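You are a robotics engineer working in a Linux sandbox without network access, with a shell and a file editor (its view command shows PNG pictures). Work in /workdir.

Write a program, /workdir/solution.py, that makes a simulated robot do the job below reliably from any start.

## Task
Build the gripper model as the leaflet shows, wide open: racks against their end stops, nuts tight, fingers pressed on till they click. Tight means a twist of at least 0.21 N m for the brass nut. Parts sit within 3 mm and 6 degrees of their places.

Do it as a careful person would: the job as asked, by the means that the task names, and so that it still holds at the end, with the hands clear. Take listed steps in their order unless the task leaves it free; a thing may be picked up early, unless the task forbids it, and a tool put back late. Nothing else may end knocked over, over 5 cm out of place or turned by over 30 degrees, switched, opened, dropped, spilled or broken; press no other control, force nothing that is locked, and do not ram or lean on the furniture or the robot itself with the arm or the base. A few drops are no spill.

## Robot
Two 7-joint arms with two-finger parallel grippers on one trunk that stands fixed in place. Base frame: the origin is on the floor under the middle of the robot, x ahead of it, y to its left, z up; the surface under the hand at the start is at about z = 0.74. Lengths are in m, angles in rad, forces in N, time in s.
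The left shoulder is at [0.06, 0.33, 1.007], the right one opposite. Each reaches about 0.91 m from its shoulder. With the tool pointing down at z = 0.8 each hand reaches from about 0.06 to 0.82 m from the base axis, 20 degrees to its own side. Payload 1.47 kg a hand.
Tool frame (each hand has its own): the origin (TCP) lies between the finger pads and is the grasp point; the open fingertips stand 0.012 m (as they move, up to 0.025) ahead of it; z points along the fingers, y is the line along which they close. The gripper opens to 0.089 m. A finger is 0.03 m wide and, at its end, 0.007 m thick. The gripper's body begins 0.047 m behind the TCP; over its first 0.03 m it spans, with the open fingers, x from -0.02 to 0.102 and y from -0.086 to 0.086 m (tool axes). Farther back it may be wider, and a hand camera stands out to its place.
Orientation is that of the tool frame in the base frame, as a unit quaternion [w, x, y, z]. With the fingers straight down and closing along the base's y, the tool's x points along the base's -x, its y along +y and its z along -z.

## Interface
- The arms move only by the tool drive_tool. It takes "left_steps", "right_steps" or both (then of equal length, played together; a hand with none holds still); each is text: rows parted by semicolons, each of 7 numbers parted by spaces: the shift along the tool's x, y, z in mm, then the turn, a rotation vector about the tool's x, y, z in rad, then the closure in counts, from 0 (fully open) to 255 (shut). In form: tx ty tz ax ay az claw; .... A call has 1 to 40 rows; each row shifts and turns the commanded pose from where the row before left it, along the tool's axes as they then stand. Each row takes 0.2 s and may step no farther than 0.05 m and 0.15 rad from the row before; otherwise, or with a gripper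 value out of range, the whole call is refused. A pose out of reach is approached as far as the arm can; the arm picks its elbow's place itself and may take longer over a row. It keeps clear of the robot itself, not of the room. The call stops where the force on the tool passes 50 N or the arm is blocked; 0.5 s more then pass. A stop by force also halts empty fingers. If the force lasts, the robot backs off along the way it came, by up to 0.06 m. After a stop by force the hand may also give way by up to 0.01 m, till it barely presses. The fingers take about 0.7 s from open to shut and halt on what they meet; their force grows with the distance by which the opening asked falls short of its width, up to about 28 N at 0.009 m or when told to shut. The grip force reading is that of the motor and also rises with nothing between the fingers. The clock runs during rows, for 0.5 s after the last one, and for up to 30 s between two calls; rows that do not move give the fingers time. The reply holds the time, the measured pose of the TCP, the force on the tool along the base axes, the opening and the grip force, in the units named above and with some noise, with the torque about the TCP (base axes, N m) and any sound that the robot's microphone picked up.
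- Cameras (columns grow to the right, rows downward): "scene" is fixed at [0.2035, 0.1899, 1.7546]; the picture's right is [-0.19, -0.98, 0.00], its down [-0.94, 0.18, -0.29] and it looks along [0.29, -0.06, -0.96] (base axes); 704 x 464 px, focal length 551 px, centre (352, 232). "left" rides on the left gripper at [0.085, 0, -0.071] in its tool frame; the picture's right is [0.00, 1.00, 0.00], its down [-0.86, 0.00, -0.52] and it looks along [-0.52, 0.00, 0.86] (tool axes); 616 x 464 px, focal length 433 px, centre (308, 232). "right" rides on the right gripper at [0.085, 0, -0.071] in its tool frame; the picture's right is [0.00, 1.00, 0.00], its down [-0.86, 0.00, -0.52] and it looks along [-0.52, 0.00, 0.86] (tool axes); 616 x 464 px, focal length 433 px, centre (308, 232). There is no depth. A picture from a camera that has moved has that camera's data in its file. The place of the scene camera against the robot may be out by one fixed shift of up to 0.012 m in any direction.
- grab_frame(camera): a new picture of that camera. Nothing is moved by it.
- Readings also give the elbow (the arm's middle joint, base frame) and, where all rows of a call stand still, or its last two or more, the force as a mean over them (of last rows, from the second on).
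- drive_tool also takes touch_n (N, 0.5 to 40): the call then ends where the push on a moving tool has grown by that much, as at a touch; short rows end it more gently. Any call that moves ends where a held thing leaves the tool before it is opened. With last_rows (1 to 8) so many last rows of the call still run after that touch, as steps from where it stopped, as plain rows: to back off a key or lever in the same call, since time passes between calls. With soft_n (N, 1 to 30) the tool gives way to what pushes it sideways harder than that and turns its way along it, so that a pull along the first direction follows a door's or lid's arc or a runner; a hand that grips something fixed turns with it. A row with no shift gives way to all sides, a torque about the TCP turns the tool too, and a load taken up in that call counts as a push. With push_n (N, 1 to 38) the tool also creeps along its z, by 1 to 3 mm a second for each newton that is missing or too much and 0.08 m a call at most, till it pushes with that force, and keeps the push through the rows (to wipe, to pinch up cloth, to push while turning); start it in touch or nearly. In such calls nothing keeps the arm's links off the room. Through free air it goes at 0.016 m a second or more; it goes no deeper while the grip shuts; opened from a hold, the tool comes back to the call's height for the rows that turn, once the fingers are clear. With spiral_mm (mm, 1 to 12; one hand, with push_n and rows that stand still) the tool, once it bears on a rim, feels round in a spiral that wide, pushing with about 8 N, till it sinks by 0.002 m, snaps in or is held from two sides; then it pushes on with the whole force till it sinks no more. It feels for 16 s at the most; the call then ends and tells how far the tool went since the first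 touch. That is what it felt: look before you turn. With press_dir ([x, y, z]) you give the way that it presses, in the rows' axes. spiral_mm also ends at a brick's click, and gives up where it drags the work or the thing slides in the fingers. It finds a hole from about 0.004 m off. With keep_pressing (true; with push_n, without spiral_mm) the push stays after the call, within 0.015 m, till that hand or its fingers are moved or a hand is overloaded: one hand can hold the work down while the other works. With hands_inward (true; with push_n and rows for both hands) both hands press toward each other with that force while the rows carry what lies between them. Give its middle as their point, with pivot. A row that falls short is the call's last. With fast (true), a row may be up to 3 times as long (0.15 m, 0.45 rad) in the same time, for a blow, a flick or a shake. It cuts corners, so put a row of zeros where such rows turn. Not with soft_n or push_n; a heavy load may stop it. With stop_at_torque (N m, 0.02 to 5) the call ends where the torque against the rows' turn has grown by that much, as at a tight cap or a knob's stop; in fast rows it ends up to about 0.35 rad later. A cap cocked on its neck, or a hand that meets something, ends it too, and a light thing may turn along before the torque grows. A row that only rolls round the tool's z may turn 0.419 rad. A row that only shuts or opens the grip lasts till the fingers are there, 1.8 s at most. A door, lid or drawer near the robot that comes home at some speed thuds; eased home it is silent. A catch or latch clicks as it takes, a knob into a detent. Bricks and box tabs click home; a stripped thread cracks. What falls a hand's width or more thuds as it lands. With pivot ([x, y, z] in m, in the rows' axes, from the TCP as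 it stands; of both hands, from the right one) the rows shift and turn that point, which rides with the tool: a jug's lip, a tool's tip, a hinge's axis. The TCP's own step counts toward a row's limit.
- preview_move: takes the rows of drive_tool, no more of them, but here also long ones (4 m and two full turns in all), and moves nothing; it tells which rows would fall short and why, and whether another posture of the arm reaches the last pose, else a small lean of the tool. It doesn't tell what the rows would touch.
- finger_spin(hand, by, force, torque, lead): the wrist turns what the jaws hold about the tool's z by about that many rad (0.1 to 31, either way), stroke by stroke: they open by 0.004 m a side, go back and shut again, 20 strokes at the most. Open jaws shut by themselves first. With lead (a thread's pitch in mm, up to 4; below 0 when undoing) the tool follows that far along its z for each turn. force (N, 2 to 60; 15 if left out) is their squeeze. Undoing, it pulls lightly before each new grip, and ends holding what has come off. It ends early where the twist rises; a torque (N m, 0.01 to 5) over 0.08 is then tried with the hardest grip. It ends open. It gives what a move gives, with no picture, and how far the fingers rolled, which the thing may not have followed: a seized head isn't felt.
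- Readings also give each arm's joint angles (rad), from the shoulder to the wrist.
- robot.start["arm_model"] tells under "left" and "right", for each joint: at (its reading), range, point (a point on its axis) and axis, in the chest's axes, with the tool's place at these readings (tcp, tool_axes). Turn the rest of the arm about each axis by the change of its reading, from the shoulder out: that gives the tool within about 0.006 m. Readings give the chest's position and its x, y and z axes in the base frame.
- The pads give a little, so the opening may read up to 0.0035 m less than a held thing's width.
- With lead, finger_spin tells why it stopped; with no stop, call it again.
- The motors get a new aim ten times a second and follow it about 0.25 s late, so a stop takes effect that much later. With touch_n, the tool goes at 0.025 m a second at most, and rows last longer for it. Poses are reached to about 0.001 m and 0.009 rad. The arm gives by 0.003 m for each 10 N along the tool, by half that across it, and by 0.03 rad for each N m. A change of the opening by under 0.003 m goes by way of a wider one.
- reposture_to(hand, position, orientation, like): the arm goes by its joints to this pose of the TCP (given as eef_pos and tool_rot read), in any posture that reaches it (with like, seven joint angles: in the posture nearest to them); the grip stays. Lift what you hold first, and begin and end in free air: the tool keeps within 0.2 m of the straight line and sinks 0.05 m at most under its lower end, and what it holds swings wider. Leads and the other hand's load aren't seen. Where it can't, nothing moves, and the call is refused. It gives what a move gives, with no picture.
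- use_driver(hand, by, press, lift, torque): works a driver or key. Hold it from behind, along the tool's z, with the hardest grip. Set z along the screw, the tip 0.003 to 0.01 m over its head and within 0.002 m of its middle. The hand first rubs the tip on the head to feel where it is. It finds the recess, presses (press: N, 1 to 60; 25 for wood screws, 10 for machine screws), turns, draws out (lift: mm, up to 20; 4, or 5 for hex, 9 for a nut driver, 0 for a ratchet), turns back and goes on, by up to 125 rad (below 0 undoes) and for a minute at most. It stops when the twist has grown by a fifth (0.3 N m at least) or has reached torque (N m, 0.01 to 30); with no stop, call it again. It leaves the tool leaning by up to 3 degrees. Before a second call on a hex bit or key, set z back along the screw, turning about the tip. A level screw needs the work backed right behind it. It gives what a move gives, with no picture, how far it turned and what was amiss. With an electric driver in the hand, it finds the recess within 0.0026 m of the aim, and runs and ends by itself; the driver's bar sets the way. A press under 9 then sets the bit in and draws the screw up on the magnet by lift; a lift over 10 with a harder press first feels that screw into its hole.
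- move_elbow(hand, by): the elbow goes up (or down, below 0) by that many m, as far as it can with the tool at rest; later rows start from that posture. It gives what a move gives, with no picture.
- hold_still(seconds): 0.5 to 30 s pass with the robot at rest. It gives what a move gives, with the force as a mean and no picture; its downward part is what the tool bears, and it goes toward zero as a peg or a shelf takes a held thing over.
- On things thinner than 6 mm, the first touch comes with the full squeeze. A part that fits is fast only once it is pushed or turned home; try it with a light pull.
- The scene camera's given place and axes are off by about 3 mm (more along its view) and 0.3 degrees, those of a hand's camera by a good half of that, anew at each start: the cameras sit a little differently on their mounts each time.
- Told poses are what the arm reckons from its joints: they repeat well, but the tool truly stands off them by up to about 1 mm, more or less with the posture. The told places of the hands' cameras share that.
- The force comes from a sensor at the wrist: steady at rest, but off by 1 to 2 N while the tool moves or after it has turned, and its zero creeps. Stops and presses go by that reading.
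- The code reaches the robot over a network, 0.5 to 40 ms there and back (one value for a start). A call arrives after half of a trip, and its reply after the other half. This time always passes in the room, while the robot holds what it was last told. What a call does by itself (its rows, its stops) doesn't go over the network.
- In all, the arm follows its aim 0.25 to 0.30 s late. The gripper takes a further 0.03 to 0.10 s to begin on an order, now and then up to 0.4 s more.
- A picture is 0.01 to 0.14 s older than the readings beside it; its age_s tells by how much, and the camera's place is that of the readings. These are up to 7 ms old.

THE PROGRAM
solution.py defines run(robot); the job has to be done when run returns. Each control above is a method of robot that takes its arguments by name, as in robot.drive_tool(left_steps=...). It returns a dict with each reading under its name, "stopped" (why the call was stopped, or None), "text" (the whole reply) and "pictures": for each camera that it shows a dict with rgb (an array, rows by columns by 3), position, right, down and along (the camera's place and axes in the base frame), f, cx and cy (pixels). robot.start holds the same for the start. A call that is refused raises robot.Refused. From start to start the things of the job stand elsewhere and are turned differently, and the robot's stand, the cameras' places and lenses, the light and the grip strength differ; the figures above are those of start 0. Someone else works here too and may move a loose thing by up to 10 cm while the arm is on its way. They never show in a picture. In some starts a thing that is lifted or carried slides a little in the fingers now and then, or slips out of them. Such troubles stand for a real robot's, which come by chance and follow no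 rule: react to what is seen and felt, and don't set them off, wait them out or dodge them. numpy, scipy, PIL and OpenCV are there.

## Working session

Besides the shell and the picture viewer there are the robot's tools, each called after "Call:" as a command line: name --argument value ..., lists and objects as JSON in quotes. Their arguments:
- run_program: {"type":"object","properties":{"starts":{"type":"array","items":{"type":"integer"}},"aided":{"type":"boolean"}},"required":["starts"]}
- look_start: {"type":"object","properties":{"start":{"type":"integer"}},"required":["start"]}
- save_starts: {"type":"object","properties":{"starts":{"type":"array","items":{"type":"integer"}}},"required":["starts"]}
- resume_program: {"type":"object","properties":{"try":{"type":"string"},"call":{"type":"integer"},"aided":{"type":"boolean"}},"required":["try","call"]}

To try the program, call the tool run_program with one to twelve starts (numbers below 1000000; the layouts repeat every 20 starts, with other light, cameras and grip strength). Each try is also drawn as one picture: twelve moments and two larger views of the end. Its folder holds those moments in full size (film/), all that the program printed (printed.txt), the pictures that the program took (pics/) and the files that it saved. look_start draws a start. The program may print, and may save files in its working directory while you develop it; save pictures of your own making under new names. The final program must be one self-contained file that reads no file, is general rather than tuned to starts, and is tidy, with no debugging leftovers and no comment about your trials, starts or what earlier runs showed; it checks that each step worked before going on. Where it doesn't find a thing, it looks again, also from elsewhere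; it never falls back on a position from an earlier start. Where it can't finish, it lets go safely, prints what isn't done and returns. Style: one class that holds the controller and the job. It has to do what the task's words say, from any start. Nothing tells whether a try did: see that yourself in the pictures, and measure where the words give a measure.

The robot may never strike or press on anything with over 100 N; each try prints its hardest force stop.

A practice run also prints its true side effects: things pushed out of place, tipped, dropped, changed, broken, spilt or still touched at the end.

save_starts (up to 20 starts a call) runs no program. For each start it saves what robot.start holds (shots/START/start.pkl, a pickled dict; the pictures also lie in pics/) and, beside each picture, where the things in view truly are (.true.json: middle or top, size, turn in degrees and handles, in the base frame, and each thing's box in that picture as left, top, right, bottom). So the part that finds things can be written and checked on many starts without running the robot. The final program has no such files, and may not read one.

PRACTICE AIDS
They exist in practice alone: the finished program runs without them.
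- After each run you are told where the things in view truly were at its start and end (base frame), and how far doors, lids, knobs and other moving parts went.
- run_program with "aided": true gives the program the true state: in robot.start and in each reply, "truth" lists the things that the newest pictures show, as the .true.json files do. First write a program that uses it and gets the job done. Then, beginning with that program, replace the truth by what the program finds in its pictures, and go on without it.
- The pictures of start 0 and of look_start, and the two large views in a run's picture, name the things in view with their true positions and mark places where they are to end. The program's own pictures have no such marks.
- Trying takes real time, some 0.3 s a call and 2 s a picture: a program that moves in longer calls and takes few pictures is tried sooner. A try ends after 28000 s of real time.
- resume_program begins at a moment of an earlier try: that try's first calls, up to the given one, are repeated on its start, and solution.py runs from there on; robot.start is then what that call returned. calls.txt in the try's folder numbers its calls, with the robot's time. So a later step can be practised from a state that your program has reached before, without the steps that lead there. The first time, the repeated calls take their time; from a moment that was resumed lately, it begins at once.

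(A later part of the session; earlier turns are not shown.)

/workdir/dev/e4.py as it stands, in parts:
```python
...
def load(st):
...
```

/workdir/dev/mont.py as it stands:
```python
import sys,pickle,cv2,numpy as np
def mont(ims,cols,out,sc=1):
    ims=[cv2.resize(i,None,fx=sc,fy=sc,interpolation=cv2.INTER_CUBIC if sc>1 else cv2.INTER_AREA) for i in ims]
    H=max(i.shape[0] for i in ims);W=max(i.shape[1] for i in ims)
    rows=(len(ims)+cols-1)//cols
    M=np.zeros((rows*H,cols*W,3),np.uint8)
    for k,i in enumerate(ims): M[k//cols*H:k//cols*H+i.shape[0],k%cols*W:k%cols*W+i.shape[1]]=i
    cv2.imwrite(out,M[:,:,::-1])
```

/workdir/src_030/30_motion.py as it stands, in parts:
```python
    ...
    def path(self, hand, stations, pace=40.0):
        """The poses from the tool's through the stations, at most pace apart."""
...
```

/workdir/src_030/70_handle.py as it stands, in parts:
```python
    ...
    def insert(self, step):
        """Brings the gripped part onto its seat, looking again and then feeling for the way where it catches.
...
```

View /workdir/runs/030_start106/film.png

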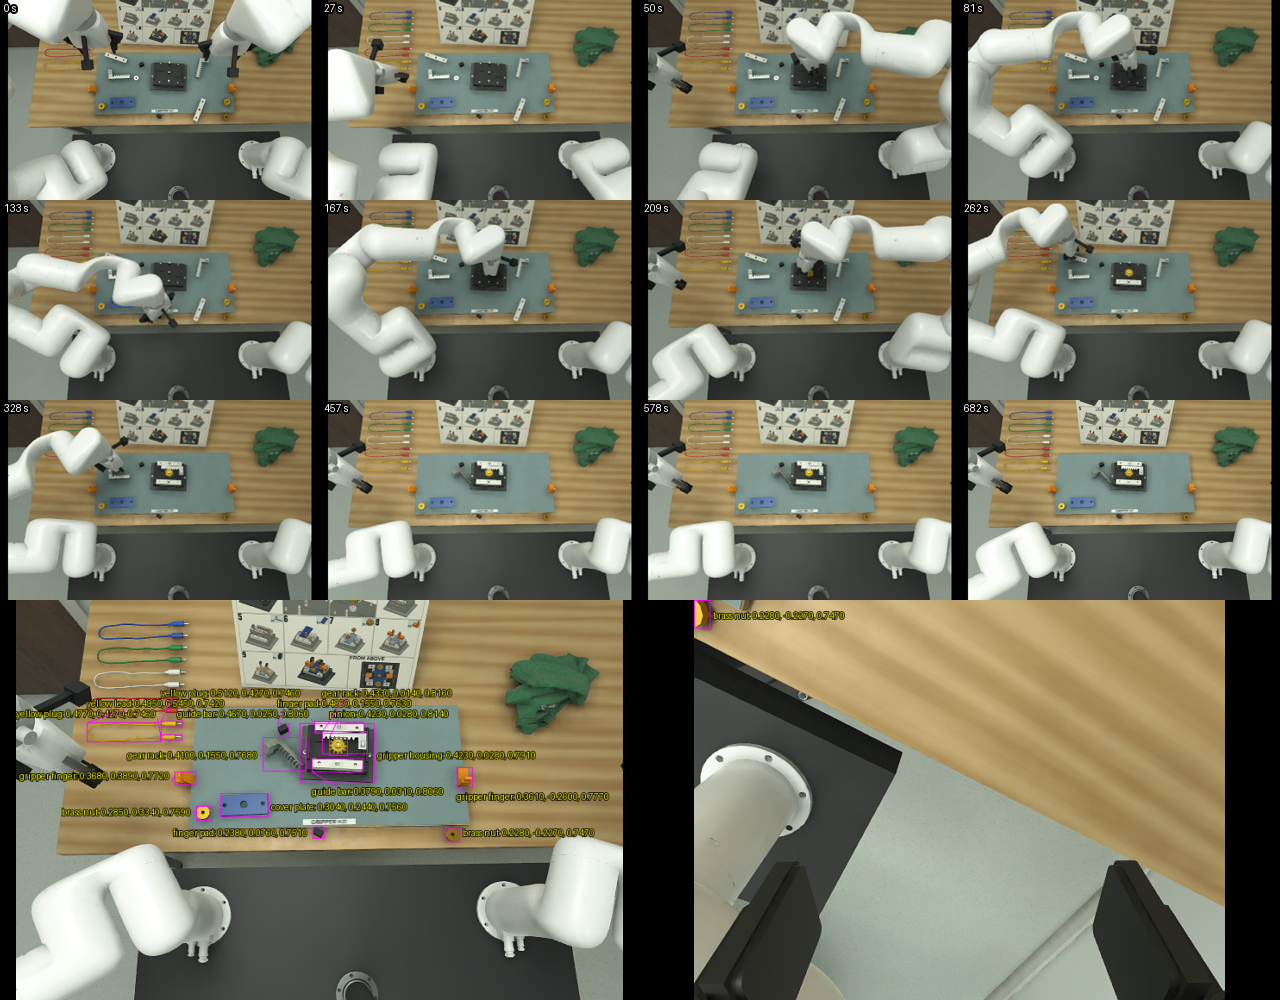

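```bash
cd /workdir && cat src/50_find.py
```

```text
    # --------------------------------------------------------------- recognition

    @staticmethod
    def rise(values, low, high):
        return np.clip((values - low) / (high - low), 0, 1)

    @staticmethod
    def tones(rgb):
        """Lightness, warmth and greenness of each pixel, as logarithms."""
        red, green, blue = cv2.split(np.log(cv2.GaussianBlur(rgb.astype(np.float32), (0, 0), 0.9) + 6))
        return cv2.merge([(red + green + blue) / 3, red - blue, green - (red + blue) / 2])

    def sample(self, view, image, points):
        """An image's values at the points; not a number outside it."""
        pixels = self.project(view, points).astype(np.float32)
        return cv2.remap(image, pixels, None, cv2.INTER_NEAREST, borderValue=(np.nan,) * 3)

    def ray(self, view, pixels):
        local = np.concatenate([(pixels - view.centre) / view.focal, np.ones_like(pixels[..., :1])], -1)
        return self.unit(local @ view.pose[:3, :3].T)

    def on_level(self, view, pixels, z):
        """Where the rays through pixels meet a level plane."""
        rays, eye = self.ray(view, np.asarray(pixels, float)), view.pose[:3, 3]
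        return eye + rays * (z - eye[2]) / np.minimum(rays[..., 2:], -0.05)

    def silhouette(self, view, solids, pose, margin=0, corner=0, shape=None):
        """The mask of placed solids, in the picture or in a window of it."""
        mask = np.zeros(view.rgb.shape[:2] if shape is None else shape, np.uint8)
        pixels = np.round((self.project(view, self.apply(pose, np.vstack(solids))) - corner) * 8)
        pixels = np.clip(pixels, -1e5, 1e5).astype(np.int32)
        for points in np.split(pixels, np.cumsum([len(solid) for solid in solids])[:-1]):
            outline = cv2.convexHull(points)
            cv2.fillConvexPoly(mask, outline, 1, shift=3)
            if margin:
                cv2.polylines(mask, [outline], True, 1, 2 * margin, shift=3)
        return mask

    def colour(self, view):
        """Adds maps of the kit's colours to a view, judged against the board as this camera sees it."""
        tones = self.tones(view.rgb)
        if view.camera not in self.board_tone:
            grid = self.apply(self.board, [list(product(range(-140, 141, 10), range(-310, 311, 10), [0]))])
            seen = self.sample(view, tones, grid)[0]
            seen = seen[np.abs(seen[:, 0] - np.nanpercentile(seen[:, 0], 65)) < 0.25]
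            self.board_tone[view.camera] = np.median(seen, 0)
        light, warm, green = cv2.split(tones - self.board_tone[view.camera])
        ground = (np.abs(light) < 0.4) & (np.abs(green) < 0.04) & (np.abs(np.abs(warm - 0.3) - 0.3) < 0.1)
        light = light - (np.median(light[ground]) if ground.any() else 0)
        rise = self.rise
        neutral = rise(warm, 0.47, 0.37) * rise(warm, -0.15, -0.05)
        strong = rise(warm, 0.76, 0.95)
        yellow = rise(green / np.maximum(warm, 0.5), 0.15, 0.22)
        beside = self.on_table(view) & ~self.silhouette(view, self.models["board"].solids, self.board, 2).astype(bool)
        tinted = np.maximum(rise(green, -0.025, -0.05), beside * rise(green, 0.08, 0.05))
        view.maps = {
            "pale": neutral * np.maximum(rise(light, 0.13, 0.25), tinted * rise(light, -0.4, -0.2)),
            "dark": rise(3 * np.clip(warm, 0, 0.14) - light, 0.55, 0.9) * neutral * rise(green, 0.12, 0.06),
            "blue": rise(warm, -0.18, -0.33),
            "orange": strong * (1 - 0.8 * yellow),
            "brass": strong * (0.2 + 0.8 * yellow)}
        view.maps["any"] = np.max([*view.maps.values(), strong, rise(green, 0.08, 0.14)], 0)
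        self.blank(view, view.of_fingers, view.maps)
        return view

    @staticmethod
    def blank(view, mask, colours):
        for colour in colours:
            view.maps[colour][mask > 0] = UNDECIDED

    def on_table(self, view):
        """Which pixels of a view show the table, near the board and not behind the leaflet."""
        high, wide = view.rgb.shape[:2]
        points = self.on_level(view, np.dstack(np.meshgrid(np.arange(0.5, wide, 2), np.arange(0.5, high, 2))), TABLE_Z)
        x, y, _ = np.moveaxis(self.apply(np.linalg.inv(self.board), points), -1, 0)
        free = (x > self.front_edge) & (x < 300) & (np.abs(y) < 500)
        if self.leaflet is not None:
            x, y, _ = np.moveaxis(self.apply(np.linalg.inv(self.leaflet), points), -1, 0)
            free &= (x < -2) | (np.abs(y) > 215 + 0.3 * x)
        return cv2.resize(free.astype(np.uint8), (wide, high)) > 0

    def confine(self, view):
        """Colours a view and leaves undecided what lies off the open table."""
        self.blank(self.colour(view), ~self.on_table(view), view.maps)
        return view

    def explain(self, views, kind, pose):
        """Takes a known thing out of the views' maps."""
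        for view in views:
            self.blank(view, self.silhouette(view, self.models[kind].solids, pose, 3), (COLOUR[kind], "any"))

    @staticmethod
    def plan_points(z):
        x, y = np.meshgrid(np.arange(*PLAN_X, CELL), np.arange(*PLAN_Y, CELL), indexing="ij")
        return np.dstack([x, y, np.full_like(x, z)]).astype(float)

    def from_above(self, views, images, z):
        """Merges images of the views into one plan of a level, undecided where none shows it."""
        points = self.plan_points(z)
        layers = np.array([self.sample(view, np.where(view.of_fingers, np.nan, image).astype(np.float32), points)
                           for view, image in zip(views, images)])
        return ((np.nansum(layers, 0) + 0.01 * UNDECIDED) / (np.isfinite(layers).sum(0) + 0.01)).astype(np.float32)

    def find_slab(self, plan, z, inner, outer, yaws):
        """The pose at which a rectangle stands out most from a rim round it in a plan, and by how much."""
        reach = int(np.hypot(*np.abs(outer).reshape(2, 2).max(1)) / CELL)
        padded = cv2.copyMakeBorder(plan, *[reach] * 4, cv2.BORDER_CONSTANT, value=UNDECIDED)
        cells = np.dstack(np.mgrid[-reach:reach + 1, -reach:reach + 1]) * CELL
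        found = []
        for yaw in yaws:
            x, y = np.moveaxis(cells @ self.rot(z=yaw)[:2, :2], -1, 0)
            inside, around = ((x0 < x) & (x < x1) & (y0 < y) & (y < y1) for x0, x1, y0, y1 in (inner, outer))
            rim = around & ~inside
            kernel = (inside / inside.sum() - rim / rim.sum()).astype(np.float32)
            _, best, _, (column, row) = cv2.minMaxLoc(cv2.matchTemplate(padded, kernel, cv2.TM_CCORR))
            found.append((best, self.pose((PLAN_X[0] + CELL * row, PLAN_Y[0] + CELL * column, z), self.rot(z=yaw))))
        return max(found, key=lambda one: one[0])

    def wood(self, views, z):
        """A plan of where the warm wood of the table shows."""
        images = []
        for view in views:
            warm = self.tones(view.rgb)[..., 1]
            middle = np.percentile(warm, (15, 90)).mean()
            images.append(self.rise(warm, middle - 0.1, middle + 0.1))
        return self.from_above(views, images, z)

    def find_board(self, views):
        contrast, pose = self.find_slab(1 - self.wood(views, BOARD_Z), BOARD_Z, (-150, 150, -320, 320),
                                        (-170, 170, -340, 340), range(-15, 16, 3))
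        pose, _ = self.fit(self.models["board"], pose, views, (8, 8, 0.001, 0.001, 0.001, 3))
        self.say("board", self.desc(pose), round(contrast, 2), round(_, 2))  # dbg
        return pose if contrast > 0.5 else None

    def find_surroundings(self, views):
        """Finds the table's front edge and the foot of the leaflet."""
        x, y, _ = np.moveaxis(self.apply(np.linalg.inv(self.board), self.plan_points(TABLE_Z)), -1, 0)
        wood = self.wood(views, TABLE_Z)
        self.front_edge = next((edge for edge in range(-160, -300, -CELL)
                                if wood[(np.abs(x - edge + 4) < 2) & (np.abs(y) < 320)].mean() < 0.4), -300)
        pale = self.from_above(views, [view.maps["pale"] for view in views], TABLE_Z) * (x > 100)
        contrast, pose = self.find_slab(pale, TABLE_Z, (0, 12, -210, 210), (-10, 12, -240, 240), range(-30, 31, 2))
        self.leaflet = pose if contrast > 0.3 else None
        self.say("edge", self.front_edge, "leaflet", self.desc(pose), round(contrast, 2))  # dbg

    def find_housing(self, views):
        level = BOARD_Z + 46
        dark = self.from_above(views, [view.maps["any" if self.built else "dark"] for view in views], level - 20)
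        contrast, pose = self.find_slab(dark, level, (-80, 80, -62, 62), (-105, 105, -87, 87), range(0, 180, 6))
        pose, _ = self.fit(self.assembly(), pose, views, (8, 8, 0.001, 0.001, 0.001, 6),
                           reaches=(12, 10, 8, 6, 4, 3, 2))
        self.say("housing", self.desc(pose), round(contrast, 2), round(_, 2))  # dbg
        return pose if contrast > 0.25 else None

    def find_clutter(self, views):
        """Blocks for the unknown things beside the board."""
        points = self.plan_points(TABLE_Z + 7)
        beside = (np.abs(self.apply(np.linalg.inv(self.board), points)[..., :2]) > (154, 324)).any(-1)
        mask = (self.from_above(views, [view.maps["any"] for view in views], TABLE_Z + 7) > 0.6) & beside
        mask = cv2.morphologyEx(mask.astype(np.uint8), cv2.MORPH_OPEN, np.ones((4, 4), np.uint8))
        count, labels = cv2.connectedComponents(mask)
        clutter = []
        for label in range(1, count):
            cells = points[labels == label]
            outline = cells[ConvexHull(cells[:, :2]).vertices]
            height = np.clip(0.4 * CELL * np.sqrt(len(cells)), 14, 50)
            clutter.append(self.model([np.vstack([outline - 7 * UP, outline + (height - 7) * UP])], gap=5))
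        return clutter

    def match_outline(self, kind, pose, view, reach):
        """Slides a silhouette over its colour's map; returns the best contrast and the pixel of its middle there."""
        model, values = self.models[kind], view.maps[COLOUR[kind]]
        pixels = self.project(view, self.apply(pose, np.vstack([model.middle, model.corners])))
        low, high = pixels.min(0).astype(int) - 6, pixels.max(0).astype(int) + 7
        if (high - low).max() > 600:
            return 0.0, pixels[0]
        shift = np.float32([[1, 0, reach - low[0]], [0, 1, reach - low[1]]])
        window = cv2.warpAffine(values, shift, high - low + 2 * reach, flags=cv2.INTER_NEAREST, borderValue=UNDECIDED)
        inside = self.silhouette(view, model.solids, pose, corner=low, shape=(high - low)[::-1])
        rim = cv2.dilate(inside, np.ones((9, 9), np.uint8)) - inside
        kernel = (inside / inside.sum() - rim / rim.sum()).astype(np.float32)
        _, best, _, at = cv2.minMaxLoc(cv2.matchTemplate(window, kernel, cv2.TM_CCORR))
        return best, pixels[0] + at - reach

    def propose(self, kind, axes, spot, radius, views):
        """Where near a spot a part so turned suits its colour best in the views, and how well."""
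        model = self.models[kind]
        pose = self.lying(model, axes, spot, spot[2])
        middle = self.apply(pose, model.middle)
        normal, right, contrast = np.diag([1e-4, 1e-4, 0.01]), np.zeros(3), 0
        for view in views:
            eye = view.pose[:3, 3] - middle
            best, pixel = self.match_outline(kind, pose, view, int(radius * view.focal / np.linalg.norm(eye)))
            ray = self.ray(view, pixel)
            across = best ** 2 * (np.eye(3) - np.outer(ray, ray))
            normal, right, contrast = normal + across, right + across @ eye, contrast + best
        return contrast, self.pose(np.linalg.solve(normal, right)) @ pose

    def shade(self, view, pose, hollow, rim, average=np.mean):
        """How light a view shows a part's points in a hollow against those on its rim."""
        hollow, rim = (average(np.nan_to_num(self.sample(view, view.grey, self.apply(pose, points[None])))) + 2
                       for points in (hollow, rim))
        return hollow / rim

    def filled(self, kind, pose, view):
        """The share of a part's outline that shows its colour."""
        inside = (self.silhouette(view, self.models[kind].solids, pose) > 0) & (view.of_fingers == 0)
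        return view.maps[COLOUR[kind]][inside].sum() / (inside.sum() + 1)

    def colour_match(self, kind, pose, view):
        """How well a part at a pose stands out by its colour, and a ring by its dark bore too."""
        contrast = self.match_outline(kind, pose, view, 1)[0]
        if kind != "ring":
            return contrast
        z = 8 * ((view.pose[:3, 3] - pose[:3, 3]) @ pose[:3, 2] > 4)
        shade = self.shade(view, pose, self.lathe(0, 0, 12, (z, 1), (z, 3)), self.lathe(0, 0, 12, (z, 6), (z, 9)))
        return (contrast + max(0, 1 - shade)) / 2

    def judge(self, kind, pose, views, slack, cover, reaches=(8, 6, 4, 3, 2, 2)):
        """Fits a part from a guess; the score counts its edges and its colour alike."""
        pose, edges = self.fit(self.models[kind], pose, views, slack, cover=cover, reaches=reaches)
        contrasts = sorted(self.colour_match(kind, pose, view) for view in views)
        return Record(kind=kind, pose=pose, score=(edges + np.mean(contrasts[-2:])) / 2, views=views)

    def tippings(self, kind, spot):
        """The turns by which a part at a spot may be tipped over the board's edge."""
        model, local = self.models[kind], self.apply(np.linalg.inv(self.board), spot)[:2]
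        near = np.abs(np.abs(local) - (150, 320)) < np.max(model.high - model.low) / 2 + 6
        edges = [np.cross(UP, self.board[:3, axis]) * np.sign(local[axis]) for axis in np.nonzero(near)[0]]
        return [self.rot(*edge * angle) for edge in edges for angle in (20, 40, 58)]

    def recognise(self, kind, spot, radius, searched, views, cover, tries, guesses=()):
        """The best fit of a kind of part near a spot, from its outline in the searched views and from guesses."""
        model, best = self.models[kind], self.best_fit(kind, guesses, views, cover)
        for turns in ([np.eye(3)], self.tippings(kind, spot)):
            options = [max((self.propose(kind, turn @ axes, spot, radius, searched) for axes in rest),
                           key=lambda option: option[0]) for turn in turns for rest in model.attitudes]
            poses = [pose for _, pose in sorted(options, key=lambda option: -option[0])[:tries]]
            best = max(best, self.best_fit(kind, poses, views, cover), key=lambda part: part.score)
            if best.score > (0.6 if model.size > 60 else 0.9):
                break
        return self.settle(best, cover) if best.score else best

    def prop(self, part, spot, views, cover):
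        """A part that fits poorly tipped as if it lay on another, where that suits the views much better."""
        turns = [self.rot(*angle * self.rot(z=heading)[0]) for heading in range(0, 360, 45) for angle in (15, 30, 45)]
        best = part
        for _ in range(2):
            if 0 < best.score < 0.66:
                options = [self.propose(part.kind, turn @ best.pose[:3, :3], spot, 20, views) for turn in turns]
                poses = [pose for _, pose in sorted(options, key=lambda option: -option[0])[:6]]
                best = max(best, self.best_fit(part.kind, poses + [best.pose], views, cover), key=lambda one: one.score)
        return best if best.score > part.score + 0.15 else part

    def best_fit(self, kind, guesses, views, cover):
        parts = [Record(score=0)]
        for pose in guesses:
            seeing = [view for view in views if len(self.visible(self.models[kind], pose, view)) > 12]
            if seeing:
                parts.append(self.judge(kind, pose, seeing, (8, 8, 6, 8, 8, 10), cover))
        return max(parts, key=lambda part: part.score)

    def settle(self, part, cover):
        """The part laid flat on its floor, unless that suits the views worse."""
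        model, axes = self.models[part.kind], part.pose[:3, :3]
        axes = self.swing(max((axes @ rest[2] for rest in model.rests), key=lambda up: up[2]), UP) @ axes
        floor = self.floor_at(self.apply(part.pose, model.weight_at))
        flat = self.judge(part.kind, self.lying(model, axes, self.centre(part), floor), part.views,
                          (4, 4, 0.3, 0.05, 0.05, 5), cover, (6, 4, 3, 2, 2))
        outline = self.apply(part.pose, model.middle + 1.15 * (model.corners - model.middle))
        propped = len({self.floor_at(corner) for corner in outline}) > 1
        return flat if flat.score > part.score - (0.05 if propped else 0.2) else part

    def blobs(self, view, colour):
        """Yields the spot, the radius and the area of each unexplained patch of a colour."""
        mask = cv2.morphologyEx((view.maps[colour] > 0.5).astype(np.uint8), cv2.MORPH_OPEN, np.ones((3, 3), np.uint8))
        for x, y, wide, high, pixels in cv2.connectedComponentsWithStats(mask)[2][1:]:
            spot = self.floor_under(view, np.array([x + wide / 2, y + high / 2]))
            scale = np.linalg.norm(view.pose[:3, 3] - spot) / view.focal
            yield spot, max(wide, high) * scale / 2, pixels * scale ** 2

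    def bores(self, view):
        """The pixels of the unexplained dark spots that are of the size of a ring's bore."""
        size = 9 * view.focal / np.linalg.norm(self.on_level(view, view.centre, BOARD_Z) - view.pose[:3, 3])
        kernel = np.ones((int(1.3 * size) | 1,) * 2, np.uint8)
        sunk = cv2.morphologyEx(self.tones(view.rgb)[..., 0], cv2.MORPH_BLACKHAT, kernel) > 0.4
        _, _, stats, middles = cv2.connectedComponentsWithStats(np.uint8(sunk & (view.maps["any"] != UNDECIDED)))
        return middles[(stats[:, 4] > 0.15 * size ** 2) & (stats[:, 2:4].max(1) < 1.4 * size)]

    def floor_under(self, view, pixel):
        """The point on the housing, the board or the table over which a small thing seen at a pixel lies."""
        for level in (self.housing[2, 3], BOARD_Z):
            floor = self.floor_at(self.on_level(view, pixel, level + 8))
            if floor >= level:
                break
        return self.on_level(view, pixel, floor + 8) - 8 * UP

    def cover(self, but=None):
        """The solids of the kit that may hide something."""
        kit = [(self.models[part.kind], part.pose) for part in self.loose if part is not but]
        return [planes for model, pose in kit + [(self.assembly(), self.housing)]
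                for planes in self.placed(model.planes, pose)]

    def by_colour(self, kind, views, cover):
        """Things in wide views that have the colour and roughly the size of a kind of part, fitted as such."""
        _, width, length = np.sort(self.models[kind].high - self.models[kind].low)
        parts = []
        for view in views:
            for spot, radius, area in self.blobs(view, COLOUR[kind]):
                tried = [part.score for part in parts if self.apart(part, spot) < 10]
                if 0.22 < area / (width * length) < 6 and len(tried) < 2 and max(tried, default=0) < 0.65:
                    part = self.recognise(kind, spot, min(max(radius - width / 2, 0) + 10, 70), [view], views, cover, 2)
                    parts += [part] * bool(part.score)
        return parts

    def by_bore(self, views, cover):
        """Rings fitted round dark spots, for a ring can mirror what is round it and show no colour of its own."""
        parts = []
        for view in views:
            for pixel in self.bores(view):
                spot = self.floor_under(view, pixel)
                guesses = [self.lying(self.models["ring"], axes, spot, spot[2])
                           for axes in [np.eye(3)] + self.tippings("ring", spot)]
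                faces = [self.apply(pose, 8 * UP) for pose in guesses]
                guesses = [self.pose(self.on_level(view, pixel, face[2]) - face) @ pose
                           for pose, face in zip(guesses, faces)]
                parts.append(self.best_fit("ring", guesses, views, cover))
        return [part for part in parts if part.score]

    def candidates(self, kinds, views):
        """What may be parts of these kinds in wide views, the likeliest first."""
        cover = self.cover()
        parts = [part for kind in dict.fromkeys(kinds) for part in self.by_colour(kind, views, cover)]
        if "ring" in kinds:
            parts += self.by_bore(views, cover)
        for step in [step for step in self.to_do[:1] if step.kind in kinds and step.failures]:
            guesses = [self.housing @ self.raised(step.seat, height) for height in (0, 6, 12)]
            parts += [part for part in [self.best_fit(step.kind, guesses, views, cover)] if part.score]
        for part in parts:
            part.score += 0.12 * (part.kind == "pinion")
            if any(self.overlap(part, decoy) for decoy in self.decoys if decoy.kind == part.kind):
                part.score /= 2
        return sorted(parts, key=lambda part: -part.score)

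    def centre(self, part):
        return self.apply(part.pose, self.models[part.kind].middle)

    def apart(self, part, point):
        return np.linalg.norm((self.centre(part) - point)[:2])

    def overlap(self, part, other):
        """Whether a good share of a part, seen from above, lies on another."""
        points, outline = (self.apply(one.pose, self.models[one.kind].points)[:, :2] for one in (part, other))
        return np.mean(np.linalg.norm(points[::4, None] - outline[::2], axis=2).min(1) < 6) > 0.4
```

```bash
cd /workdir && cat src/65_look.py
```

```text
    # ------------------------------------------------------------------- looking

    def look_at(self, hand, point, heading, pitch, distance):
        """A view of a point, if the hand has room there and can reach."""
        pose = self.view_pose(point, heading, pitch, distance)
        if self.clearance(self.hand_model(FULL_OPEN), pose, self.things(), 18) < 18:
            return None
        self.park(OTHER[hand])
        if not self.reaches(hand, [pose]):
            return None
        self.travel(hand, pose)
        if self.claw[hand] and not (self.held and self.held.hand == hand):
            self.set_opening(hand, FULL_OPEN)
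        return self.look(hand)

    def look_from(self, hand, point, cover, suits):
        """The easiest near view of a point from a direction that suits, with the other hand if this one has none."""
        def effort(option):
            pose = self.view_pose(point, *option[1:])
            turn = np.linalg.norm(self.rotvec(pose[:3, :3].T @ self.tool[option[0]][:3, :3]))
            hidden = self.hidden(point[None], self.apply(pose, CAMERA_AT), cover, 0.5)[0]
            return self.strain(option[0], pose) + abs(option[2] - 8) / 25 + option[3] / 100 + turn / 8 \
                + 20 * (option[0] != hand) + 50 * hidden

        options = [option for option in product(HANDS, range(0, 360, 20), (-8, 8, 20, PLUMB_VIEW), (190, 260))
                   if suits(self.unit(self.apply(self.view_pose(point, *option[1:]), CAMERA_AT) - point))]
        views = (self.look_at(option[0], point, *option[1:]) for option in sorted(options, key=effort))
        return next(filter(None, views), None)

    def close_views(self, hand, point, cover):
        """Two near views of a point from different sides, or as many as can be had."""
        first = self.look_from(hand, point, cover, lambda way: True)
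        second = first and self.look_from(
            hand, point, cover, lambda way: self.angle(way, first.pose[:3, 3] - point) > 30)
        return [self.colour(view) for view in (first, second) if view]

    def survey(self, shift):
        """Wide views of the board and the table round it."""
        views = []
        for hand, (x, y, pitch) in product(HANDS, ((-125, 110, 15), (-125, 320, 15), (70, 320, 36), (70, 110, 36))):
            point = self.apply(self.board, np.add((x, y * SIDE[hand], 0), (*shift, 0)))
            views.append(self.look_at(hand, point, 180, pitch, 390))
        return [self.colour(view) for view in views if view]

    def set_up(self):
        """Finds the board, the housing and the parts, and calibrates the cameras."""
        for shift in SURVEY_SHIFTS:
            views = [self.look_at(hand, np.array([470 + 2 * shift[0], 50 + 190 * SIDE[hand] + 2 * shift[1], BOARD_Z]),
                                  180, PLUMB_VIEW, 480) for hand in HANDS[::-1]]
            self.board = self.find_board([view for view in views if view])
            if self.board is None:
                continue
            views = [self.colour(view) for view in views if view] + self.survey(shift)
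            self.find_surroundings(views)
            self.housing = self.find_housing([self.confine(view) for view in views])
            if self.housing is not None:
                break
        else:
            raise RuntimeError("the board with the housing was not found")
        for hand in HANDS[::-1]:
            around = [self.look_at(hand, self.housing[:3, 3] + 10 * UP, SIDE[hand] * heading, pitch, distance)
                      for heading, pitch, distance in CALIBRATION_VIEWS]
            self.calibrate(hand, [view for view in around if view])
        for view in views:
            self.remount(view)
        self.board, _ = self.fit(self.models["board"], self.board, views, (4, 4, 0.01, 0.001, 0.001, 1))
        self.take_stock(views)

    def explain_built(self, views):
        """Takes the board's label and what is built out of the views' maps, but not a dark thing on light parts."""
        self.explain(views, "label", self.board)
        for view in views:
            dark = self.silhouette(view, self.models["housing"].solids, self.housing, 3)
            for step in self.built:
                outline = self.silhouette(view, self.models[step.kind].solids, self.housing @ step.seat)
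                dark[outline > 0] = step.kind == "rack"
            self.blank(view, dark, ("dark", "any"))
        for step in self.built:
            self.explain(views, step.kind, self.housing @ step.seat)

    def take_stock(self, views, least=0.45):
        """Finds the parts that are still to be fitted, with a close look at doubtful ones, and what else lies about."""
        wanted = [step.kind for step in self.to_do[bool(self.held):]]
        self.loose, refuted = [], []
        self.explain_built(views)
        for doubtful in (False, True):
            self.clutter = self.find_clutter(views) if doubtful else []
            for part in self.candidates([kind for kind in wanted if doubtful or kind != "ring"], views):
                same = [other for other in refuted if other.kind == part.kind]
                if part.kind not in wanted or part.score < (0.15 if doubtful else SURE) or len(same) == 7 \
                        or any(self.overlap(part, other) for other in self.loose + same):
                    continue
                if doubtful and not self.inspect(self.hands_for(part)[0], part, least):
                    refuted.append(part)
                    continue
                wanted.remove(part.kind)
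                self.loose.append(part)
                self.explain(views, part.kind, part.pose)
        self.clutter = self.find_clutter(views)
        self.decoys += refuted
        self.loose.sort(key=lambda part: self.apart(part, self.housing[:3, 3]) > 100)
        self.say("stock", [(p.kind, round(float(p.score), 2)) for p in self.loose], "missing", wanted)  # dbg

    def search_again(self, least=0.45):
        """Looks over the whole table anew, each time from a little elsewhere."""
        self.searches += 1
        views = [self.confine(view) for view in self.survey(SURVEY_SHIFTS[self.searches % len(SURVEY_SHIFTS)])]
        self.refind_housing(views)
        self.take_stock(views, least)

    def refind_housing(self, views):
        """Keeps the housing's pose unless wide views show it elsewhere."""
        found = self.find_housing(views)
        if found is not None:
            found = min(found, found @ self.turned(z=180), key=lambda pose: self.offset(pose, self.housing)[1])
            if max(self.offset(found, self.housing)) > 7:
                self.housing = found

    def hands_for(self, part):
        return HANDS if self.centre(part)[1] > self.board[1, 3] / 2 else HANDS[::-1]

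    def inspect(self, hand, part, least):
        """Takes a close look at a loose part and tells whether it is there."""
        self.what = part.kind  # dbg
        middle, cover = self.centre(part), self.cover(but=part)
        views = self.close_views(hand, middle, cover)
        self.explain_built(views)
        spot = np.r_[middle[:2], self.floor_at(middle)]
        found = self.prop(self.recognise(part.kind, spot, 20, views, views, cover, 8, [part.pose]), spot, views, cover)
        self.say("inspect", hand, part.kind, round(part.score, 2), round(found.score, 2), found.score and self.desc(found.pose))  # dbg
        if found.score < least or any(self.overlap(found, other) for other in self.loose if other is not part):
            return False
        vars(part).update(vars(found))
        return True

    def slot_shade(self, pose, views):
        """How dark the middle of a pad's underside is against its rim, if a view shows that face."""
        grid = np.array(list(product(np.arange(-5.5, 5.6, 0.5), np.arange(-9.5, 9.6, 0.5), [0])))
        middle, rim = (np.abs(grid[:, :2]) < (2.2, 5.5)).all(1), (np.abs(grid[:, :2]) > (4, 8.2)).any(1)
        view = min(views, key=lambda view: self.angle(-pose[:3, 2], view.pose[:3, 3] - pose[:3, 3]))
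        if self.angle(-pose[:3, 2], view.pose[:3, 3] - pose[:3, 3]) > 66:
            return None
        return self.shade(view, pose, grid[middle], grid[rim], np.median)

    def find_slot(self, hand, part):
        """Looks at a pad's narrow faces, turns its pose to suit, and tells whether it is clear where the slot is."""
        middle, cover = self.pose(self.models["pad"].middle), self.cover(but=part)
        options = [part.pose @ middle @ self.turned(x=90 * k) @ np.linalg.inv(middle) for k in range(4)]
        options.sort(key=lambda pose: pose[2, 2] > 0.5)
        for pose in [None] + options:
            if pose is not None and pose[2, 2] < 0.5 and self.slot_shade(pose, part.views) is None:
                view = self.look_from(hand, pose[:3, 3], cover, lambda way: self.angle(way, -pose[:3, 2]) < 60)
                part.views += [view] * bool(view)
            shades = [self.slot_shade(option, part.views) or SLOT_SHADE for option in options]
            clear = min(shades) < 0.9 * SLOT_SHADE or sorted(shades)[1] > SLOT_SHADE
            if clear:
                break
        self.say("slot", np.round(shades, 2), len(part.views), clear, np.round([o[2, 2] for o in options], 1))  # dbg
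        part.pose = options[np.argmin(shades)]
        return clear

    def still_there(self, part, view):
        """Refines a loose part's pose with one more view, unless that shows it gone."""
        model, cover = self.models[part.kind], self.cover(but=part)
        lying_flat = max((part.pose[:3, :3] @ rest[2])[2] for rest in model.rests) > 0.9995
        slack = (2, 2, 0.1, 0.02, 0.02, 3) if lying_flat else (2, 2, 2, 2, 2, 3)
        part.pose, _ = self.fit(model, part.pose, part.views + [view], slack, cover=cover, reaches=(4, 3, 2, 2))
        _, score = self.fit(model, part.pose, [view], slack, cover=cover, reaches=(5, 3, 2))
        self.say("pre", np.round(self.offset(_, part.pose), 1), round(score, 2))  # dbg
        return score > 0.25

    def track_housing(self, views):
        """Follows the housing, with what is built on it, in near views; tells whether they show it there."""
        model, fits = self.assembly(), []
        for x, y in ((0, 0), (7, 0), (-7, 0), (0, 7), (0, -7)):
            fits.append(self.fit(model, self.housing @ self.pose((x, y, 0)), views, (4, 4, 0.5, 0.05, 0.05, 3),
                                 reaches=(12, 9, 6, 4, 3, 2, 2)))
            if fits[0][1] > 0.4:
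                break
        pose, score = max(fits, key=lambda fit: fit[1])
        self.say("track", (pose - self.housing)[:3, 3] @ views[-1].tool[:3, :3], self.desc(pose), round(score, 2), len(fits))  # dbg
        if score > 0.25:
            self.housing = pose
        return score > 0.25

    def measure(self, step, views, slides=(0,)):
        """Where a part sits on the housing, at its seat's height, and how well the views bear that out."""
        cover = [planes for other in self.built if other is not step
                 for planes in self.placed(self.models[other.kind].planes, self.housing @ other.seat)]
        cover += self.placed(self.models["housing"].planes, self.housing)
        fits = [self.fit(self.models[step.kind], self.housing @ step.seat @ self.pose((slide, 0, 0)), views,
                         (1.5, 1, 0.02, 0.02, 0.02, 8), self.housing, cover, (9, 6, 4, 3, 2, 2)) for slide in slides]
        pose, score = max(fits, key=lambda fit: fit[1])
        self.say("measure", step.kind, self.desc(np.linalg.inv(self.housing) @ pose), np.round([f[1] for f in fits], 2))  # dbg
        return np.linalg.inv(self.housing) @ pose, score

    def follow_carrier(self, step, views):
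        """Moves the seat of a finger or a pad to where the views show the part that carries it."""
        if step.carrier:
            seat, score = self.measure(step.carrier, views, (0, -4, 4, 8))
            if score > 0.35:
                step.carrier.seat = seat
            step.seat = step.carrier.seat @ np.linalg.inv(step.carrier.place) @ step.place
```

```bash
cd /workdir && ls runs/030_start106/pics/*.png | tail -50 | xargs -n1 basename | tr '\n' ' '; sed -n 255,330p runs/030_start106/calls.txt | cut -c1-100 | tr '\n' ';'; cat dev/off.py
```

```text
308_left.png 311_left.png 315_right.png 318_right.png 321_right.png 324_right.png 329_left.png 332_left.png 335_left.png 338_left.png 341_left.png 345_left.png 348_left.png 351_left.png 354_left.png 357_left.png 361_right.png 364_right.png 367_right.png 371_right.png 375_left.png 378_left.png 382_left.png 385_left.png 388_left.png 391_left.png 395_right.png 398_right.png 401_right.png 404_right.png 409_left.png 412_left.png 415_left.png 418_left.png 421_left.png 424_left.png 428_right.png 431_right.png 435_right.png 438_right.png 442_left.png 445_left.png 448_left.png 451_left.png 456_right.png 459_right.png 462_right.png 465_right.png 469_left.png 472_left.png 255 404.4 s drive_tool;256 404.4 s grab_frame;257 405.5 s preview_move;258 409.4 s drive_tool;259 409.4 s grab_frame;260 409.7 s preview_move;261 413.8 s drive_tool;262 413.8 s grab_frame;263 416.6 s preview_move;264 420.3 s drive_tool;265 420.3 s grab_frame;266 420.4 s preview_move;267 422.7 s drive_tool;268 422.7 s grab_frame;269 422.8 s preview_move;270 424.6 s drive_tool;271 424.6 s grab_frame;272 424.6 s preview_move;273 427.0 s drive_tool;274 427.0 s grab_frame;275 430.2 s drive_tool;276 430.2 s preview_move;277 433.1 s drive_tool;278 433.1 s grab_frame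;279 433.2 s preview_move;280 435.5 s drive_tool;281 435.6 s grab_frame;282 435.6 s preview_move;283 437.4 s drive_tool;284 437.4 s grab_frame;285 437.4 s preview_move;286 439.8 s drive_tool;287 439.8 s grab_frame;288 457.5 s drive_tool;289 457.5 s preview_move;290 461.8 s drive_tool;291 461.8 s grab_frame;292 462.0 s preview_move;293 466.2 s drive_tool;294 466.2 s grab_frame;295 467.3 s preview_move;296 469.6 s drive_tool;297 469.6 s grab_frame;298 469.9 s preview_move;299 474.0 s drive_tool;300 474.0 s grab_frame;301 477.0 s preview_move;302 480.1 s drive_tool;303 480.1 s grab_frame;304 480.4 s preview_move;305 485.3 s drive_tool;306 485.3 s grab_frame;307 487.8 s preview_move;308 491.7 s drive_tool;309 491.7 s grab_frame;310 491.8 s preview_move;311 494.1 s drive_tool;312 494.1 s grab_frame;313 494.2 s preview_move;314 495.9 s drive_tool;315 496.0 s grab_frame;316 496.0 s preview_move;317 498.4 s drive_tool;318 498.4 s grab_frame;319 501.4 s drive_tool;320 501.4 s preview_move;321 504.5 s drive_tool;322 504.5 s grab_frame;323 504.6 s preview_move;324 506.9 s drive_tool;325 506.9 s grab_frame;326 507.0 s preview_move;327 508.8 s drive_tool;328 508.8 s grab_frame;329 508.8 s preview_move;330 511.2 s drive_tool;import os
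os.environ['OMP_NUM_THREADS']=os.environ['OPENBLAS_NUM_THREADS']='1'
# offline access to the class
import sys,glob,pickle,types,numpy as np,cv2
sys.path.insert(0,'/workdir/dev'); sys.path.insert(0,'/workdir')
from mont import mont
src=''.join(open(f).read() for f in sorted(glob.glob('/workdir/src/[0-8]*.py')))+open('/workdir/dev/x_common.py').read()
exec(compile(src,'built','exec'))
def offline(start=0):
    return Dev(types.SimpleNamespace(Refused=KeyError,start=pickle.load(open(f'/workdir/shots/{start}/start.pkl','rb'))))
def shots(run): return pickle.load(open(glob.glob(f'/workdir/runs/{run}*/shots.pkl')[0],'rb'))
def view(b,s):
    if 'mount' in s: b.mount[s['cam']]=s['mount'].copy()
    b.tool[s['cam']]=s['tool']; b.reading[s['cam']+'_width']=s['width']/1000
    return b.make_view(s['pic'],s['cam'])
def overlay(b,items,v,scale=3,gam=.7,box=None,cover=(),pad=10):
    U=[]
    for m,T in items:
        i=b.visible(m,T,v,cover); U.append(b.project(v,b.apply(T,m.points[i])))
    uv=np.vstack(U)
    if not len(uv): return v.rgb[::4,::4]
    lo=np.maximum(uv.min(0)-pad,0).astype(int); hi=np.minimum(uv.max(0)+pad,v.rgb.shape[1::-1]).astype(int)
    if box: lo,hi=np.array(box[:2]),np.array(box[2:])
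    im=(255*(v.rgb[lo[1]:hi[1],lo[0]:hi[0]]/255.)**gam).astype(np.uint8)
    im=cv2.resize(im,None,fx=scale,fy=scale,interpolation=cv2.INTER_CUBIC)
    for k,u in enumerate(U):
        for p in (u-lo+.5)*scale-.5: cv2.circle(im,tuple(int(x) for x in np.round(p*16)),14,[(255,0,0),(0,255,0),(0,255,255),(255,0,255)][k%4],-1,cv2.LINE_AA,4)
    return im
def dims(b,make,d,T,views,rounds=4,cover=()):
    d=dict(d)
    for r in range(rounds):
        T,sc=b.fit(make(d),T,views,cover=cover,reaches=(8,6,4,3,2,2) if r==0 else (3,2,2))
        for k in d:
            xs=np.arange(-4,5)*(0.4 if r<2 else 0.15); ys=[]
            for x in xs:
                m=make({**d,k:d[k]+x}); ys.append(b.fit(m,T,views,cover=cover,reaches=(2,2))[1])
            ys=np.array(ys); w=np.exp((ys-ys.max())/0.004); d[k]=round(d[k]+(w*xs).sum()/w.sum(),2)
    return d,T,sc
def survey(start):
    f=sorted(glob.glob(f'/workdir/runs/00[789]_start{start}/shots.pkl'))[-1]; return pickle.load(open(f,'rb'))
cv2.setNumThreads(1)
def shots_of(run,start): return pickle.load(open(glob.glob(f'/workdir/runs/{run}_start{start}/shots.pkl')[0],'rb'))
def restore(b,s):
    b.board,b.housing,b.leaflet,b.front_edge=s['board'],s['housing'],s['leaflet'],s['edge']; b.board_tone=dict(s['tone'])
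    b.built=[Record(**d) for d in s['built']]; b.loose=[Record(kind=k,pose=p) for k,p in s['loose']]
def truths(S):
    T={}
    for s in S:
        for t in s['truth'] or []: T[(t['name'],tuple(t['centre']))]=t
    return list(T.values())
```

```bash
cd /workdir && cat dev/mont.py; cat runs/030_start106/pics/308_left.json; python3 - <<'E'
import json,glob,numpy as np,cv2,sys
sys.path.insert(0,'dev')
from mont import mont
ims=[]
P=np.array([0.41,0.155,0.768])
for f in sorted(glob.glob('runs/030_start106/pics/*.json')):
    n=int(f.split('/')[-1][:3])
    if n<255 or n>392: continue
    d=json.load(open(f))
    try:
        A=np.array([d['right'],d['down'],d['along']]); l=A@(P-np.array(d['position']))
    except Exception as e:
        print(f,list(d)); break
    u=l[:2]/l[2]*d['f']+[d['cx'],d['cy']]
    if not (30<u[0]<590 and 30<u[1]<440): continue
    im=cv2.imread(f[:-4]+'png'); r=int(0.08*d['f']/l[2])
    c=cv2.getRectSubPix(im,(2*r,2*r),tuple(map(float,u))); c=cv2.resize(c,(260,260),interpolation=cv2.INTER_CUBIC)
    cv2.putText(c,f"{n} {l[2]:.2f}",(3,14),0,0.5,(0,0,255),1); ims.append(c)
print(len(ims))
ims=ims[:20]
while len(ims)%5: ims.append(np.zeros_like(ims[0]))
cv2.imwrite('/tmp/m.png',np.vstack([np.hstack(ims[i:i+5]) for i in range(0,len(ims),5)]))
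E
```

```text
import sys,pickle,cv2,numpy as np
def mont(ims,cols,out,sc=1):
    ims=[cv2.resize(i,None,fx=sc,fy=sc,interpolation=cv2.INTER_CUBIC if sc>1 else cv2.INTER_AREA) for i in ims]
    H=max(i.shape[0] for i in ims);W=max(i.shape[1] for i in ims)
    rows=(len(ims)+cols-1)//cols
    M=np.zeros((rows*H,cols*W,3),np.uint8)
    for k,i in enumerate(ims): M[k//cols*H:k//cols*H+i.shape[0],k%cols*W:k%cols*W+i.shape[1]]=i
    cv2.imwrite(out,M[:,:,::-1])
{"position": [0.4656, 0.3093, 1.1407], "right": [-0.0, -1.0, -0.0032], "down": [-0.9964, 0.0003, -0.0855], "along": [0.0855, 0.0032, -0.9964], "f": 432.6, "cx": 308.0, "cy": 232.0, "age_s": 0.103}14
```

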